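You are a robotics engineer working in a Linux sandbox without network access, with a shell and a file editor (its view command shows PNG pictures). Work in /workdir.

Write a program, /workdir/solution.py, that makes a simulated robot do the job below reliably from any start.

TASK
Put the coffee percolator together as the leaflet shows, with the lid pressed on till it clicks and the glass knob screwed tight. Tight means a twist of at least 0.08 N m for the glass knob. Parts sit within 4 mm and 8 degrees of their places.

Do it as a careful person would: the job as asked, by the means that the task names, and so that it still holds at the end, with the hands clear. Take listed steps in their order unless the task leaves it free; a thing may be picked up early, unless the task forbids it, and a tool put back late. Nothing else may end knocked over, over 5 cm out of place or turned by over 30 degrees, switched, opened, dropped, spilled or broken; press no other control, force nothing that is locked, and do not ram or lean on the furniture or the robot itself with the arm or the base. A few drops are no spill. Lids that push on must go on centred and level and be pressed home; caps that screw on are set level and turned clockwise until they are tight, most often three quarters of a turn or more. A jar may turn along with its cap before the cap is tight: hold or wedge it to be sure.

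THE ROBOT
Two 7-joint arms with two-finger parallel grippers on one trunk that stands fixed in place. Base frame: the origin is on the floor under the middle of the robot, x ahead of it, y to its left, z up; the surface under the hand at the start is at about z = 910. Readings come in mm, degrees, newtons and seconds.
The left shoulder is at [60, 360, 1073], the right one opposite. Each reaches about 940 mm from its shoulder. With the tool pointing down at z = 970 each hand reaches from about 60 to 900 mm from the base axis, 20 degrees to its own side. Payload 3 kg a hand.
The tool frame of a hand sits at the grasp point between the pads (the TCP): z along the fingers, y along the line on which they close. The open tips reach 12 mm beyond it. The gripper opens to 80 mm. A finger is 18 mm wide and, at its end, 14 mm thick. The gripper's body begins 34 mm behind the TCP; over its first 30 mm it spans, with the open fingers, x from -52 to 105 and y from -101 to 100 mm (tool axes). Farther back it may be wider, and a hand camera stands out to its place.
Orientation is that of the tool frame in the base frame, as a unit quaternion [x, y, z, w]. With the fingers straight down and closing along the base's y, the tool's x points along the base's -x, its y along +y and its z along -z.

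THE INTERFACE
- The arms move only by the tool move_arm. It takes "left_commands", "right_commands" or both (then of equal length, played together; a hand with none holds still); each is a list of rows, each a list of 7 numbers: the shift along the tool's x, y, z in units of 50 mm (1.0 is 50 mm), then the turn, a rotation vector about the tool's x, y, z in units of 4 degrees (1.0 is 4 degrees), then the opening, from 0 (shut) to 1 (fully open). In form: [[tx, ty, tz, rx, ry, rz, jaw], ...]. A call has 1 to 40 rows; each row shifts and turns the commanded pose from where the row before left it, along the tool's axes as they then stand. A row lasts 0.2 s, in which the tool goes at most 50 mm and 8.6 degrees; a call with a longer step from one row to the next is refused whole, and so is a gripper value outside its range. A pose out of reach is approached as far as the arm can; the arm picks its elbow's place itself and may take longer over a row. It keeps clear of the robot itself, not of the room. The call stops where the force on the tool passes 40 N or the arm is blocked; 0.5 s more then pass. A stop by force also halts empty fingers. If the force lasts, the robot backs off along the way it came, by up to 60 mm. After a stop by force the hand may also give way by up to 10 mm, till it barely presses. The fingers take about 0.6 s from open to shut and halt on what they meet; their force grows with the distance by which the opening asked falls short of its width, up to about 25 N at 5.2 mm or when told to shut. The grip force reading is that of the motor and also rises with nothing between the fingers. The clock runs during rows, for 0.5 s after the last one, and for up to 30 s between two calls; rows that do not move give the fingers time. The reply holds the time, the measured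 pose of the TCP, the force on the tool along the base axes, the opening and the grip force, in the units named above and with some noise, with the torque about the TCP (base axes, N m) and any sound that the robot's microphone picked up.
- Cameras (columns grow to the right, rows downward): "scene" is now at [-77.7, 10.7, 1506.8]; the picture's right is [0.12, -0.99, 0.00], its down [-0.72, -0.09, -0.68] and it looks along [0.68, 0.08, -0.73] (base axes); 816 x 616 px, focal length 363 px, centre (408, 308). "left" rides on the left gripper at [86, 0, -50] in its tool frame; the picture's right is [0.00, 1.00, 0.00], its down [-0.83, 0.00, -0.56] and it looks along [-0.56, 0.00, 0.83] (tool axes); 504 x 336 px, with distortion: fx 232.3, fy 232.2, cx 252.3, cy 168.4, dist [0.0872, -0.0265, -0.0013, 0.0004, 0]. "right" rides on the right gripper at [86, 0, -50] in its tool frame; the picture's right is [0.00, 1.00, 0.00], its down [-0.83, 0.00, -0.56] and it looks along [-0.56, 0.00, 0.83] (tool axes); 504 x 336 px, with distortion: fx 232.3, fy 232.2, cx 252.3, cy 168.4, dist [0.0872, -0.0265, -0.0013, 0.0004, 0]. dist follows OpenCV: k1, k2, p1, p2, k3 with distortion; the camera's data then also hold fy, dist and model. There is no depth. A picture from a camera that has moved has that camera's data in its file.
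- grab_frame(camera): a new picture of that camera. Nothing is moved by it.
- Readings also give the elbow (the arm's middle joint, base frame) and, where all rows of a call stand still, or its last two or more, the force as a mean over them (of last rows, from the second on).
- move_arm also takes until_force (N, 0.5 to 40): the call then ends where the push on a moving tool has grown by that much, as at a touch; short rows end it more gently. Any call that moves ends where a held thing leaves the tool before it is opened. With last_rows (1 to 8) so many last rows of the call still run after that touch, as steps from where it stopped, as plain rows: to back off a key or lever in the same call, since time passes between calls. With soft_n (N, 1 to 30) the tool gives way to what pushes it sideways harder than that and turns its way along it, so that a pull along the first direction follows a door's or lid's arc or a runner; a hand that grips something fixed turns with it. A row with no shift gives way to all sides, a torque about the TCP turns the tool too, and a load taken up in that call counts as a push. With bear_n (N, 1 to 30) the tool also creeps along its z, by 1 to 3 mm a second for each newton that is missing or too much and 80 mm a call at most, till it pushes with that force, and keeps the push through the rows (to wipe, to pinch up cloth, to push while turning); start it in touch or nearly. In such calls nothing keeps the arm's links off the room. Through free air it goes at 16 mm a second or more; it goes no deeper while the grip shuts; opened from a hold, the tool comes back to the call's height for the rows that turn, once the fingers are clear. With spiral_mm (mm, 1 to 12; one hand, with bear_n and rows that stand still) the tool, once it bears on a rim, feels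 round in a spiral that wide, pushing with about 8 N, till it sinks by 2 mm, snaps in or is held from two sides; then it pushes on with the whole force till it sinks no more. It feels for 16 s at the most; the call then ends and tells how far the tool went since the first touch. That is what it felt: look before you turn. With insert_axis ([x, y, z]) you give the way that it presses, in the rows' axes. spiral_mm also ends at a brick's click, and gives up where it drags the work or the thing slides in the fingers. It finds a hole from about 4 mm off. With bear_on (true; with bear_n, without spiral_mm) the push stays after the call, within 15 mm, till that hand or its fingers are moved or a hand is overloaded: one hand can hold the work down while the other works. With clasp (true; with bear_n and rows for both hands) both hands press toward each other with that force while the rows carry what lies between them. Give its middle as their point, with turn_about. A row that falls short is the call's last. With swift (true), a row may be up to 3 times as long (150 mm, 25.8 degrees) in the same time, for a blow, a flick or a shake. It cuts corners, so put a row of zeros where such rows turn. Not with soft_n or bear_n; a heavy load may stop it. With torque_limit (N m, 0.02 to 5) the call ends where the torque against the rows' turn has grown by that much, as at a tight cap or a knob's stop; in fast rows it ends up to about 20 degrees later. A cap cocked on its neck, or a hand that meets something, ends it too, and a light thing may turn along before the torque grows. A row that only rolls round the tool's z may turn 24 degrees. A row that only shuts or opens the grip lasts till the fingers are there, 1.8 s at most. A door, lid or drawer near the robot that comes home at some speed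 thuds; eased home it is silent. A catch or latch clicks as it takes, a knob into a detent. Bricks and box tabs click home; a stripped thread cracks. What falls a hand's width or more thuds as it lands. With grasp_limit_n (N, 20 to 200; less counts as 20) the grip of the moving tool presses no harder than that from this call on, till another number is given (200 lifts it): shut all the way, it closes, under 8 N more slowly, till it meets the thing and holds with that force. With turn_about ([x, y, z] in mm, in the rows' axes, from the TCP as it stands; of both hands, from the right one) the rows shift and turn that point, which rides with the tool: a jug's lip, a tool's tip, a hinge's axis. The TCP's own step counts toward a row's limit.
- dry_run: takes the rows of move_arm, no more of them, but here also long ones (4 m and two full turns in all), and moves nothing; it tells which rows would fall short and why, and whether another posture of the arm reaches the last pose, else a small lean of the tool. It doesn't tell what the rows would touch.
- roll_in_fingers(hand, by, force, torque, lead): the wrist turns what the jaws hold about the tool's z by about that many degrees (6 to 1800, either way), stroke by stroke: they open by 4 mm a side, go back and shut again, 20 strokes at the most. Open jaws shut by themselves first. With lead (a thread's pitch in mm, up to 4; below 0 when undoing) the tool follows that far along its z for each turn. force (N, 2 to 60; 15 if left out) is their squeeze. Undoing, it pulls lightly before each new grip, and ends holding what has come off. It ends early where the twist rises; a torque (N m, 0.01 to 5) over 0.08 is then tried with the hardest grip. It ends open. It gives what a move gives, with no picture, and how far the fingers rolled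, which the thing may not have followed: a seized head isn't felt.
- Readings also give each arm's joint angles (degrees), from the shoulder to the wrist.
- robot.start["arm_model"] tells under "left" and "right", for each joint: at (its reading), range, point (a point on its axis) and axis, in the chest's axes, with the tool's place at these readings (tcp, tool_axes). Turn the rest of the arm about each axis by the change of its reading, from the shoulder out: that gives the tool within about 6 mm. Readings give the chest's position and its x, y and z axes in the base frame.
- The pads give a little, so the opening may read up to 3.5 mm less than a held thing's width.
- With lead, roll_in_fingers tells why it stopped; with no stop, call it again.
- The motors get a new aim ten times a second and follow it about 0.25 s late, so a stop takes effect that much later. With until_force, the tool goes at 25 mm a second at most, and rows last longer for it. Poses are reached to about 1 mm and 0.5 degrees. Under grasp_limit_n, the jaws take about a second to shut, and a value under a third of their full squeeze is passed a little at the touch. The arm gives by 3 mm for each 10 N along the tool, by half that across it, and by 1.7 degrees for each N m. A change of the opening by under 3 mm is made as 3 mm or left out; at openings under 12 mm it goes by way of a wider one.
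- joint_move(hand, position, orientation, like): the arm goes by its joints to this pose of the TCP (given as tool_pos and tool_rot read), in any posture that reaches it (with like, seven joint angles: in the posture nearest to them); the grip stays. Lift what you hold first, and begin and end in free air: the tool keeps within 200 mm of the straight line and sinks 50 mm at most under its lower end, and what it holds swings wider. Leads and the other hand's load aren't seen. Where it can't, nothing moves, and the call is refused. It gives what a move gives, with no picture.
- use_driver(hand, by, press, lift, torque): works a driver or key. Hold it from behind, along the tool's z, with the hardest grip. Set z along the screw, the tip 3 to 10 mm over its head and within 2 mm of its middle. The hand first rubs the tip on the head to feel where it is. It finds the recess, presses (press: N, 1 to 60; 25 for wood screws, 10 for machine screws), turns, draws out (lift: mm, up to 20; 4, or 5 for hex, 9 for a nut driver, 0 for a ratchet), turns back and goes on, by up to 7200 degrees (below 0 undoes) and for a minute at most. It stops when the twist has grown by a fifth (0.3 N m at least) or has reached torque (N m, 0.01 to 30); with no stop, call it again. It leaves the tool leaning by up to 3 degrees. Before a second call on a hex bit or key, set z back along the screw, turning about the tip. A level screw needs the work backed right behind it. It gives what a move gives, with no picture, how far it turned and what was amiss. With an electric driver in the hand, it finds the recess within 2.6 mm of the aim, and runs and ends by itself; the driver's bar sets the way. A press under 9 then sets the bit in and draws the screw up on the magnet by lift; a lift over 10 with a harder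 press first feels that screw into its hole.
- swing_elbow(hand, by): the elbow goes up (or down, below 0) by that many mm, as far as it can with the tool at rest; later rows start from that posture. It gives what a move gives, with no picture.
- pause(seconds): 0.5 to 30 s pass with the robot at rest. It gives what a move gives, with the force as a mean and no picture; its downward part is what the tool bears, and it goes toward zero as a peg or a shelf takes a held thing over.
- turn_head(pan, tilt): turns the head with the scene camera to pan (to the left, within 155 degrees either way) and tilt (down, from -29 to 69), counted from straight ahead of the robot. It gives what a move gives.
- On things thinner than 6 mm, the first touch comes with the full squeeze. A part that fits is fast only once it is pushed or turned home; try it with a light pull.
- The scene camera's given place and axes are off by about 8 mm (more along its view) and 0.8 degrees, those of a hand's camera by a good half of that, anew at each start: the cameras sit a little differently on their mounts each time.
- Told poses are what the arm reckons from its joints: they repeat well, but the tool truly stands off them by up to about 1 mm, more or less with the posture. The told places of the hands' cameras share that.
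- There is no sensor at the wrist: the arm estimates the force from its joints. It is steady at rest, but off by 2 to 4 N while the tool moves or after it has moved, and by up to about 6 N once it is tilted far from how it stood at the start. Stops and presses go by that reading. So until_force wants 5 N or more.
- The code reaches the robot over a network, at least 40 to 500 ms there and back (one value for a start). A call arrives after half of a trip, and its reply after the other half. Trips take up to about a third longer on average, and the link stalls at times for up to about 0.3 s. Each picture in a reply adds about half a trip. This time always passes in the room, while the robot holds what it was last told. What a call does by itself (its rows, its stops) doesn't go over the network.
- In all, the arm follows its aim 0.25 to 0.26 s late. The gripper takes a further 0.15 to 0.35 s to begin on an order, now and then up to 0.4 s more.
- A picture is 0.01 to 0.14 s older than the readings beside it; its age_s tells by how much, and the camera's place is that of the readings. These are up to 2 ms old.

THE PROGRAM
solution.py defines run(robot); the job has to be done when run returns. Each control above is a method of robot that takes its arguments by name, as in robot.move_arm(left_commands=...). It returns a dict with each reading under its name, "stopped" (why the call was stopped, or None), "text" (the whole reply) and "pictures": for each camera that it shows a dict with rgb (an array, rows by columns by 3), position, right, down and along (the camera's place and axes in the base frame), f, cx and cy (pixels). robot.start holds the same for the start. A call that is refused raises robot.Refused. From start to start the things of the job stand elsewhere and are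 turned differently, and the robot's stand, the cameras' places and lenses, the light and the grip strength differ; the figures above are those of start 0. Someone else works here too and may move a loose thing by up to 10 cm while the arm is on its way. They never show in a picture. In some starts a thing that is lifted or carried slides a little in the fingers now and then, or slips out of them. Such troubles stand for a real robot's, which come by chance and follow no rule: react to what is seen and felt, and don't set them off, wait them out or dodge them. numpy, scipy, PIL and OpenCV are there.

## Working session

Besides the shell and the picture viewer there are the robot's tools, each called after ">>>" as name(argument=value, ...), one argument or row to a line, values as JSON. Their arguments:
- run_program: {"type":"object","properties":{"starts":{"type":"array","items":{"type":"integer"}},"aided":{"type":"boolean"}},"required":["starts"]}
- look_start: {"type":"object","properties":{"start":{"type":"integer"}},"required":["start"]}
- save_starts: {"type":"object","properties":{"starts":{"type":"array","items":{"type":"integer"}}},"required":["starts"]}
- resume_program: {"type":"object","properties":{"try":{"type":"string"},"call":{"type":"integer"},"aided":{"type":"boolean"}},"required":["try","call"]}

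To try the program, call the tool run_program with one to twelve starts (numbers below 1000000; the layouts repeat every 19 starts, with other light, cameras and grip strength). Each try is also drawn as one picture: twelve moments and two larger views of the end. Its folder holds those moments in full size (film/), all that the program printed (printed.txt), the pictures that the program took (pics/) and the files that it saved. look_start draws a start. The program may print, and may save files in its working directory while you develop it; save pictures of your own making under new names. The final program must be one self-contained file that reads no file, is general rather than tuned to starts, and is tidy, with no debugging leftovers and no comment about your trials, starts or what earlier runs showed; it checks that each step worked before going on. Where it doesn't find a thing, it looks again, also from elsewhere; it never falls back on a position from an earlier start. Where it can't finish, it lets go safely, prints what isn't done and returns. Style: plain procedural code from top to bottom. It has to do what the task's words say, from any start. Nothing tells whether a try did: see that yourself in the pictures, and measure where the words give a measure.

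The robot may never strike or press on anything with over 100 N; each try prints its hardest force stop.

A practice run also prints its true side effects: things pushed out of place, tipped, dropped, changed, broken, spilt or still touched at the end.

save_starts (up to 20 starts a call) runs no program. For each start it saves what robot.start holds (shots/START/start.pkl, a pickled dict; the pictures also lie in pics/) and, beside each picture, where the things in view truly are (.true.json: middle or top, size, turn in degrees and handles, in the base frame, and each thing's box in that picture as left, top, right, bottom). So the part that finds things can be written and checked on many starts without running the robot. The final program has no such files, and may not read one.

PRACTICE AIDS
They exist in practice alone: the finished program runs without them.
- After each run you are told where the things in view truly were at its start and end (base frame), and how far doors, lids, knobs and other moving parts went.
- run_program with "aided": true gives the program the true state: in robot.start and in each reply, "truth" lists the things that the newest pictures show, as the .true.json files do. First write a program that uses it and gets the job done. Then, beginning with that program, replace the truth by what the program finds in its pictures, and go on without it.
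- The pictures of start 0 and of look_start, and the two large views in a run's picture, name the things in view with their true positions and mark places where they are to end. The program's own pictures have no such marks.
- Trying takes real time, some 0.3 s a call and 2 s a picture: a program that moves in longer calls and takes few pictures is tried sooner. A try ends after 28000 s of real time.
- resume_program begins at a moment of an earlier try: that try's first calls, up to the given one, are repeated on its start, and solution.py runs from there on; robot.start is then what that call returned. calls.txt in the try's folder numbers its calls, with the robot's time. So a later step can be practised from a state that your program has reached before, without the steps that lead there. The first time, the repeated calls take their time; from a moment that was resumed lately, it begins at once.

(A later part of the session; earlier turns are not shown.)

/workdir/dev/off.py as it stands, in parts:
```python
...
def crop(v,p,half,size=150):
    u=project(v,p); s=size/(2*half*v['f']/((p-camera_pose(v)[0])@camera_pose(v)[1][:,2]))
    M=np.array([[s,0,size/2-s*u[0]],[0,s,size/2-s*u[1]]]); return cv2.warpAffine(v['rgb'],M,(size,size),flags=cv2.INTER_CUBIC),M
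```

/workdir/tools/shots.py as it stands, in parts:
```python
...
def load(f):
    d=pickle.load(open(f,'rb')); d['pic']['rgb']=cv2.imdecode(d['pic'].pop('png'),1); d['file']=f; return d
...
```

View /workdir/runs/053_start217/film.png

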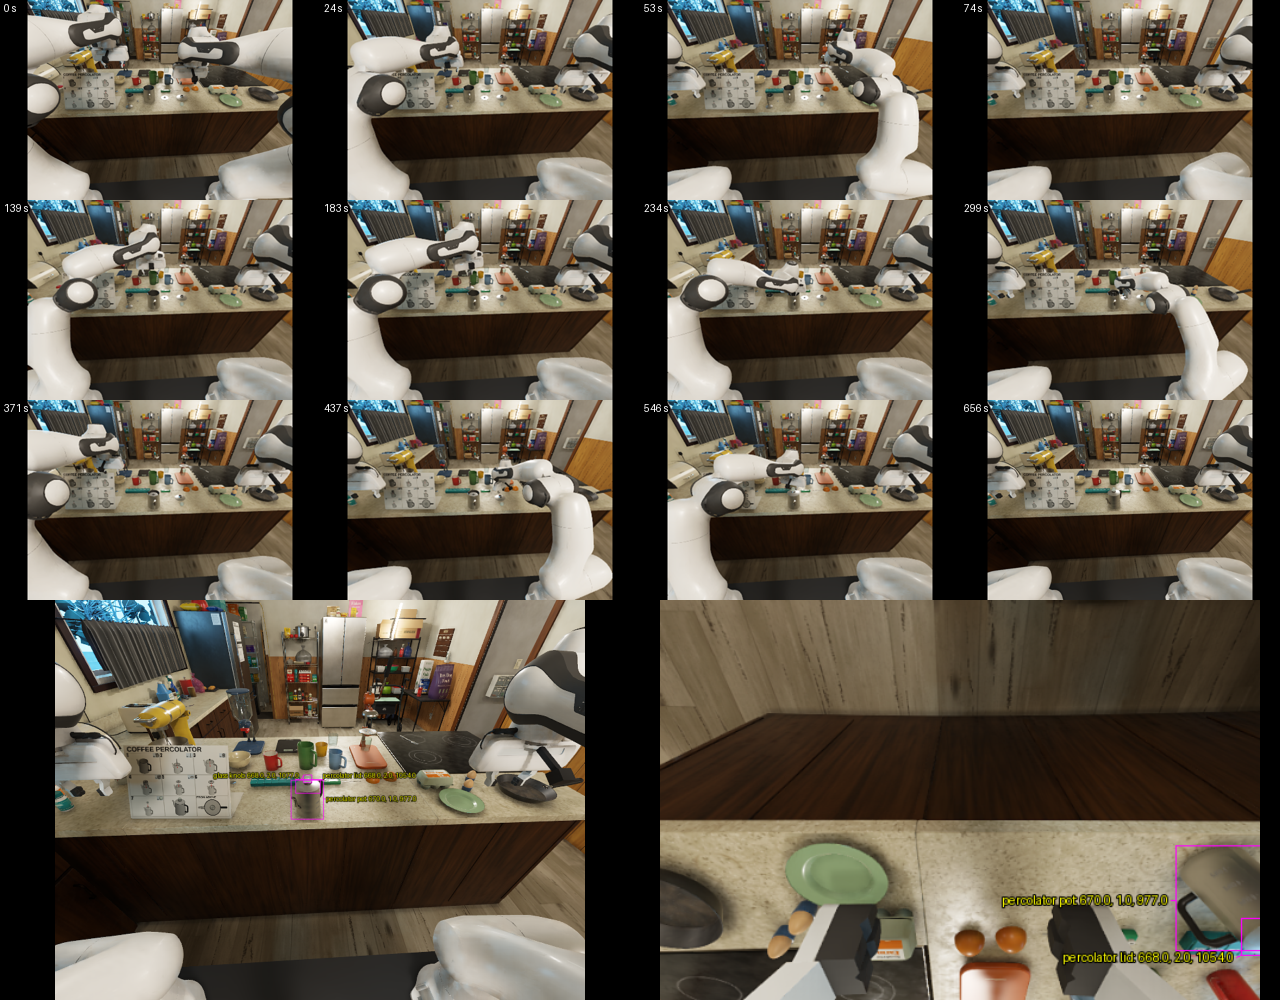

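```bash
cd /workdir && cat > tools/springs.py <<'EOF'
import sys,glob,json,numpy as np
from PIL import Image,ImageDraw
runs=sorted(glob.glob('/workdir/runs/%s_start*'%sys.argv[1])); S=300
im=Image.new('RGB',(S*5,S*4)); dr=ImageDraw.Draw(im)
for r,d in enumerate(runs):
    seats=[]
    for f in sorted(glob.glob(d+'/pics/*.png')):
        if '000_' in f or 'scene' in f: continue
        j=json.load(open(f[:-4]+'.json')); A=np.array([j['right'],j['down'],j['along']]).T
        p=np.array(j['position']); ty=A[:,0]; tz=0.83*A[:,2]-0.56*A[:,1]; tx=np.cross(ty,tz)
        seats.append((f,p-86*tx+50*tz))
    pick=[f for n,(f,t) in enumerate(seats) if abs(t[2]-1145)<4.5 and n>14][:2]
    for k,f in enumerate(pick):
        c=Image.open(f).crop((252-65,215-105,252+65,215+25)).resize((S,S),Image.BICUBIC)
        a=np.array(c,float)/255; a=a**0.6
        x,y=(r%5)*S,((r//5)*2+k)*S
        im.paste(Image.fromarray(np.uint8(a*255)),(x,y)); dr.text((x+2,y+2),d[-3:]+' '+f.split('/')[-1][:3],fill='yellow')
im.save('/workdir/view/b.png')
EOF
python3 tools/springs.py 053; ls runs/053_start217/pics | grep png | tr '\n' ' '
```

```text
000_left.png 000_right.png 000_scene.png 007_left.png 009_left.png 012_left.png 014_left.png 017_left.png 020_left.png 022_left.png 029_right.png 031_right.png 034_right.png 036_right.png 039_right.png 042_right.png 044_right.png 051_left.png 054_left.png 062_left.png 067_left.png 070_left.png 072_left.png 076_left.png 078_left.png 087_left.png 095_left.png 099_left.png 101_left.png 108_left.png 115_left.png 118_left.png 121_left.png 127_left.png 134_left.png 140_right.png 142_right.png 149_right.png 156_right.png 159_right.png 161_right.png 174_left.png 176_left.png 178_left.png 180_left.png 182_left.png 185_left.png 187_left.png 192_right.png 194_right.png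 197_right.png 199_right.png 201_right.png 203_right.png 205_right.png 211_right.png 214_right.png 220_right.png 227_right.png 232_left.png 242_right.png 244_right.png 251_right.png 257_right.png 262_left.png 273_left.png 284_left.png 295_left.png 305_left.png 
```

View /workdir/view/b.png

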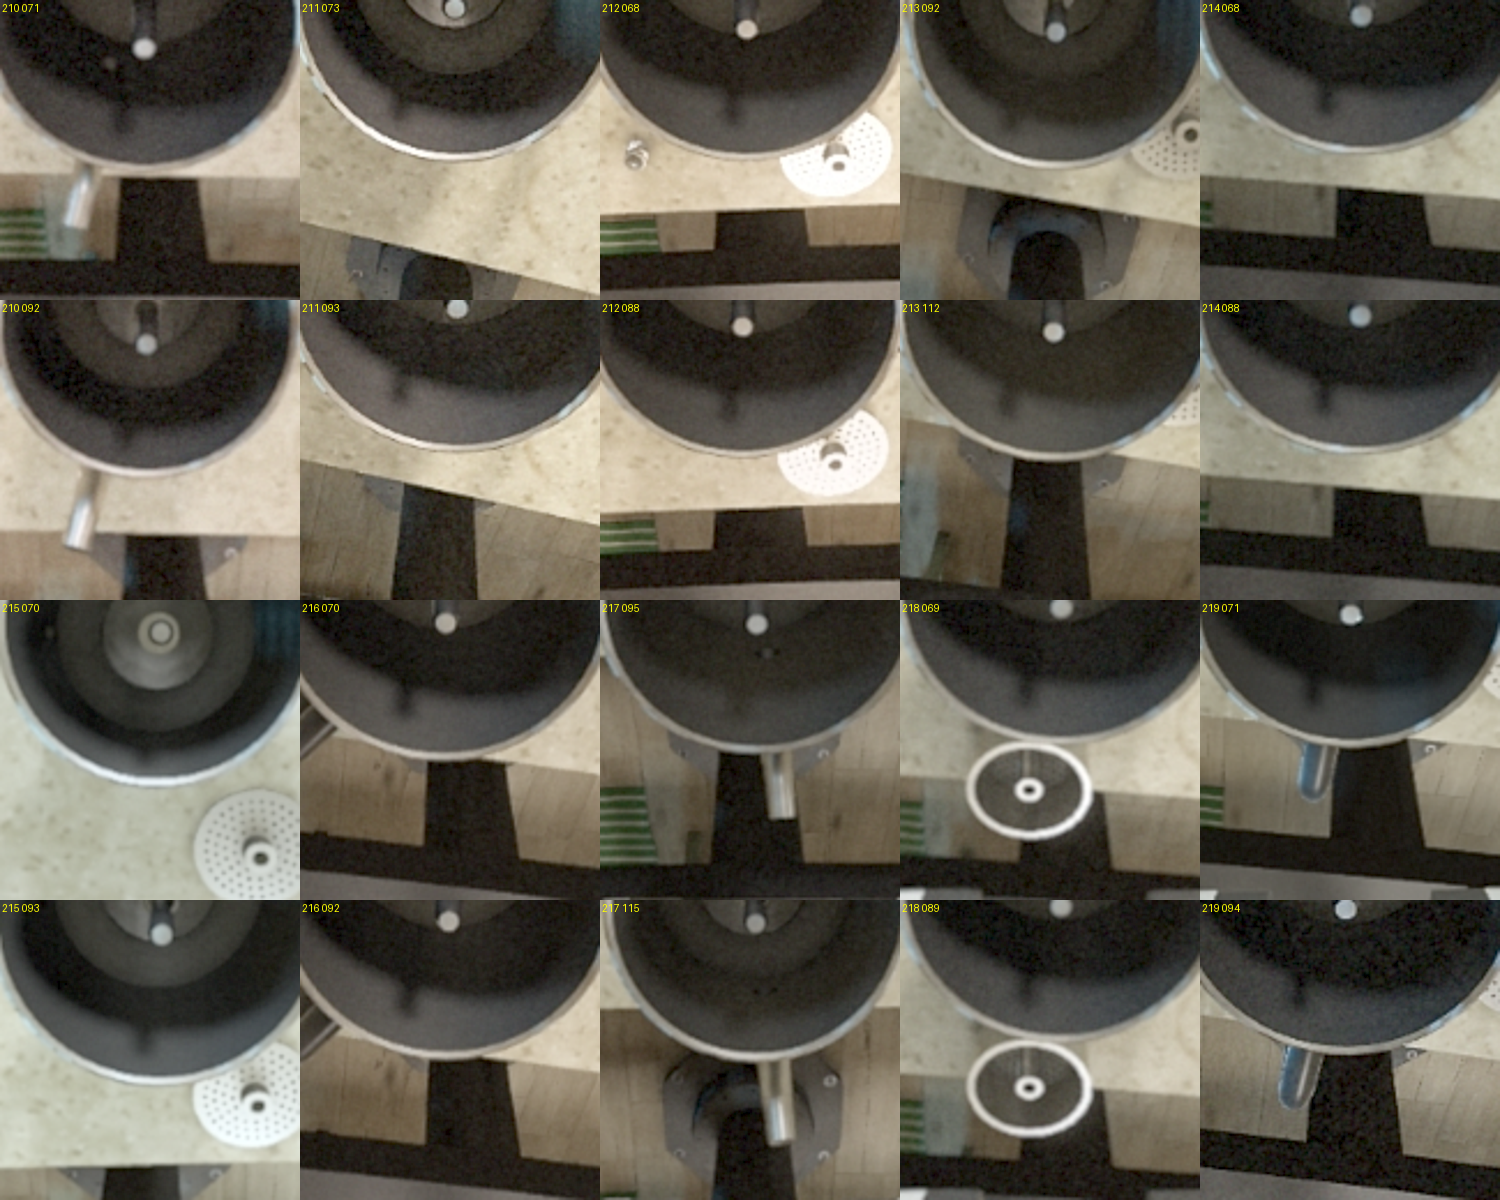

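```bash
cd /workdir && sed -i 's/crop((252-65,215-105,252+65,215+25))/crop((252-40,215-150,252+40,215-70))/' tools/springs.py && python3 tools/springs.py 053 && python3 - <<'EOF'
from PIL import Image, ImageDraw
d='/workdir/runs/053_start217/pics/'
fs=['159_right','161_right','197_right','199_right','211_right','214_right']
im=Image.new('RGB',(504*3,336*2)); dr=ImageDraw.Draw(im)
for k,f in enumerate(fs):
    im.paste(Image.open(d+f+'.png'),((k%3)*504,(k//3)*336)); dr.text(((k%3)*504+3,(k//3)*336+3),f,fill='yellow')
im.save('/workdir/view/c.png')
EOF
cat runs/053_start217/printed.txt
```

```text
(no output)
```

View /workdir/view/b.png

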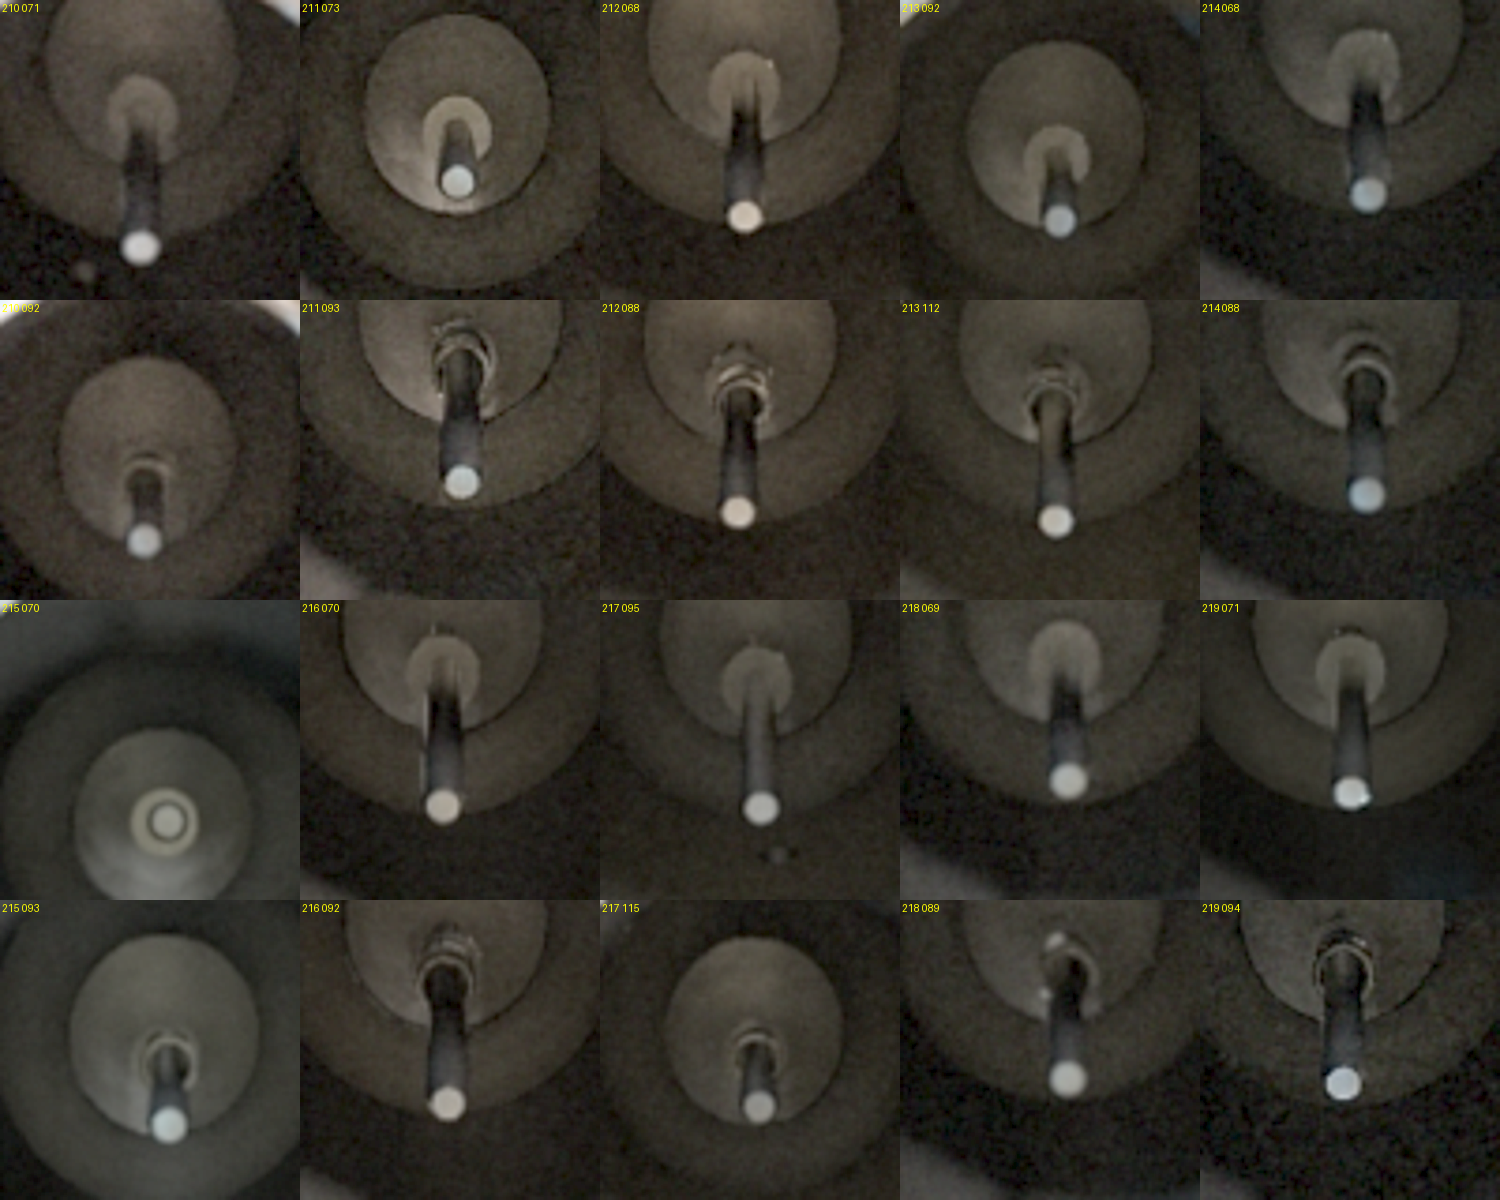

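View /workdir/view/c.png

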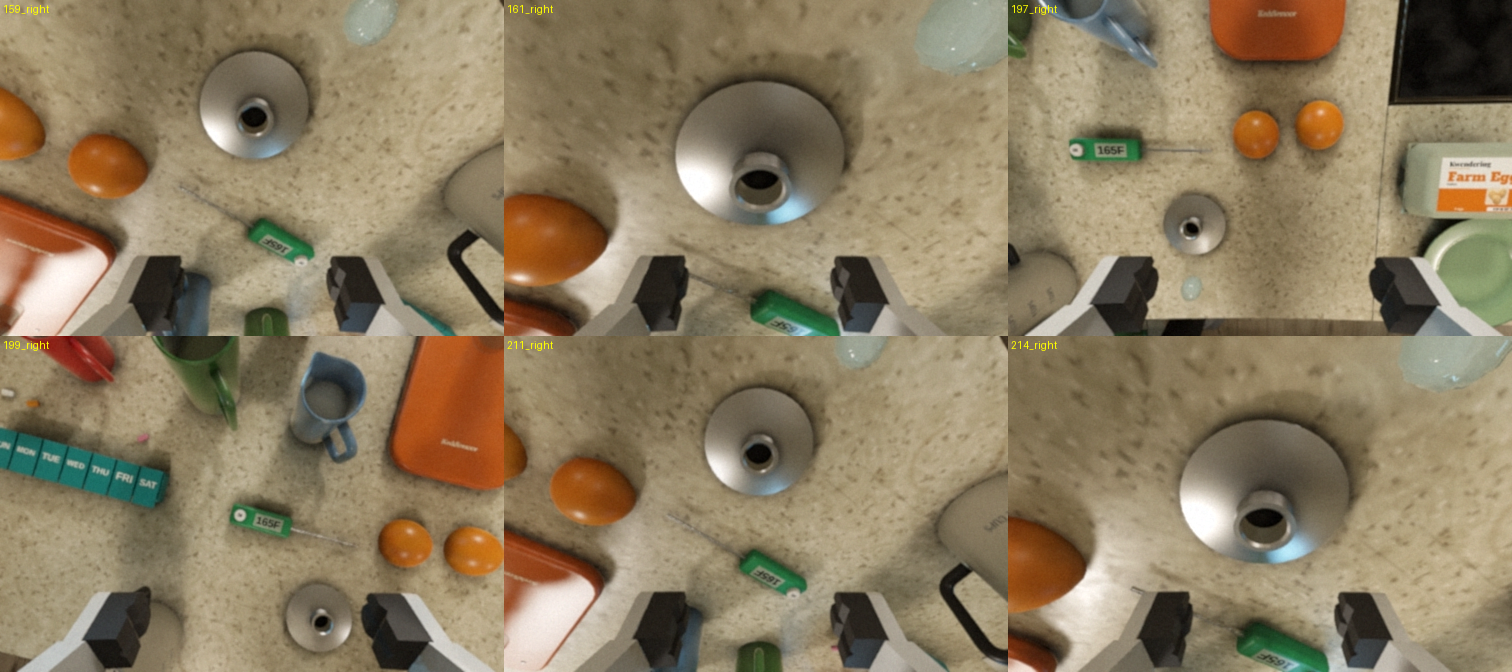

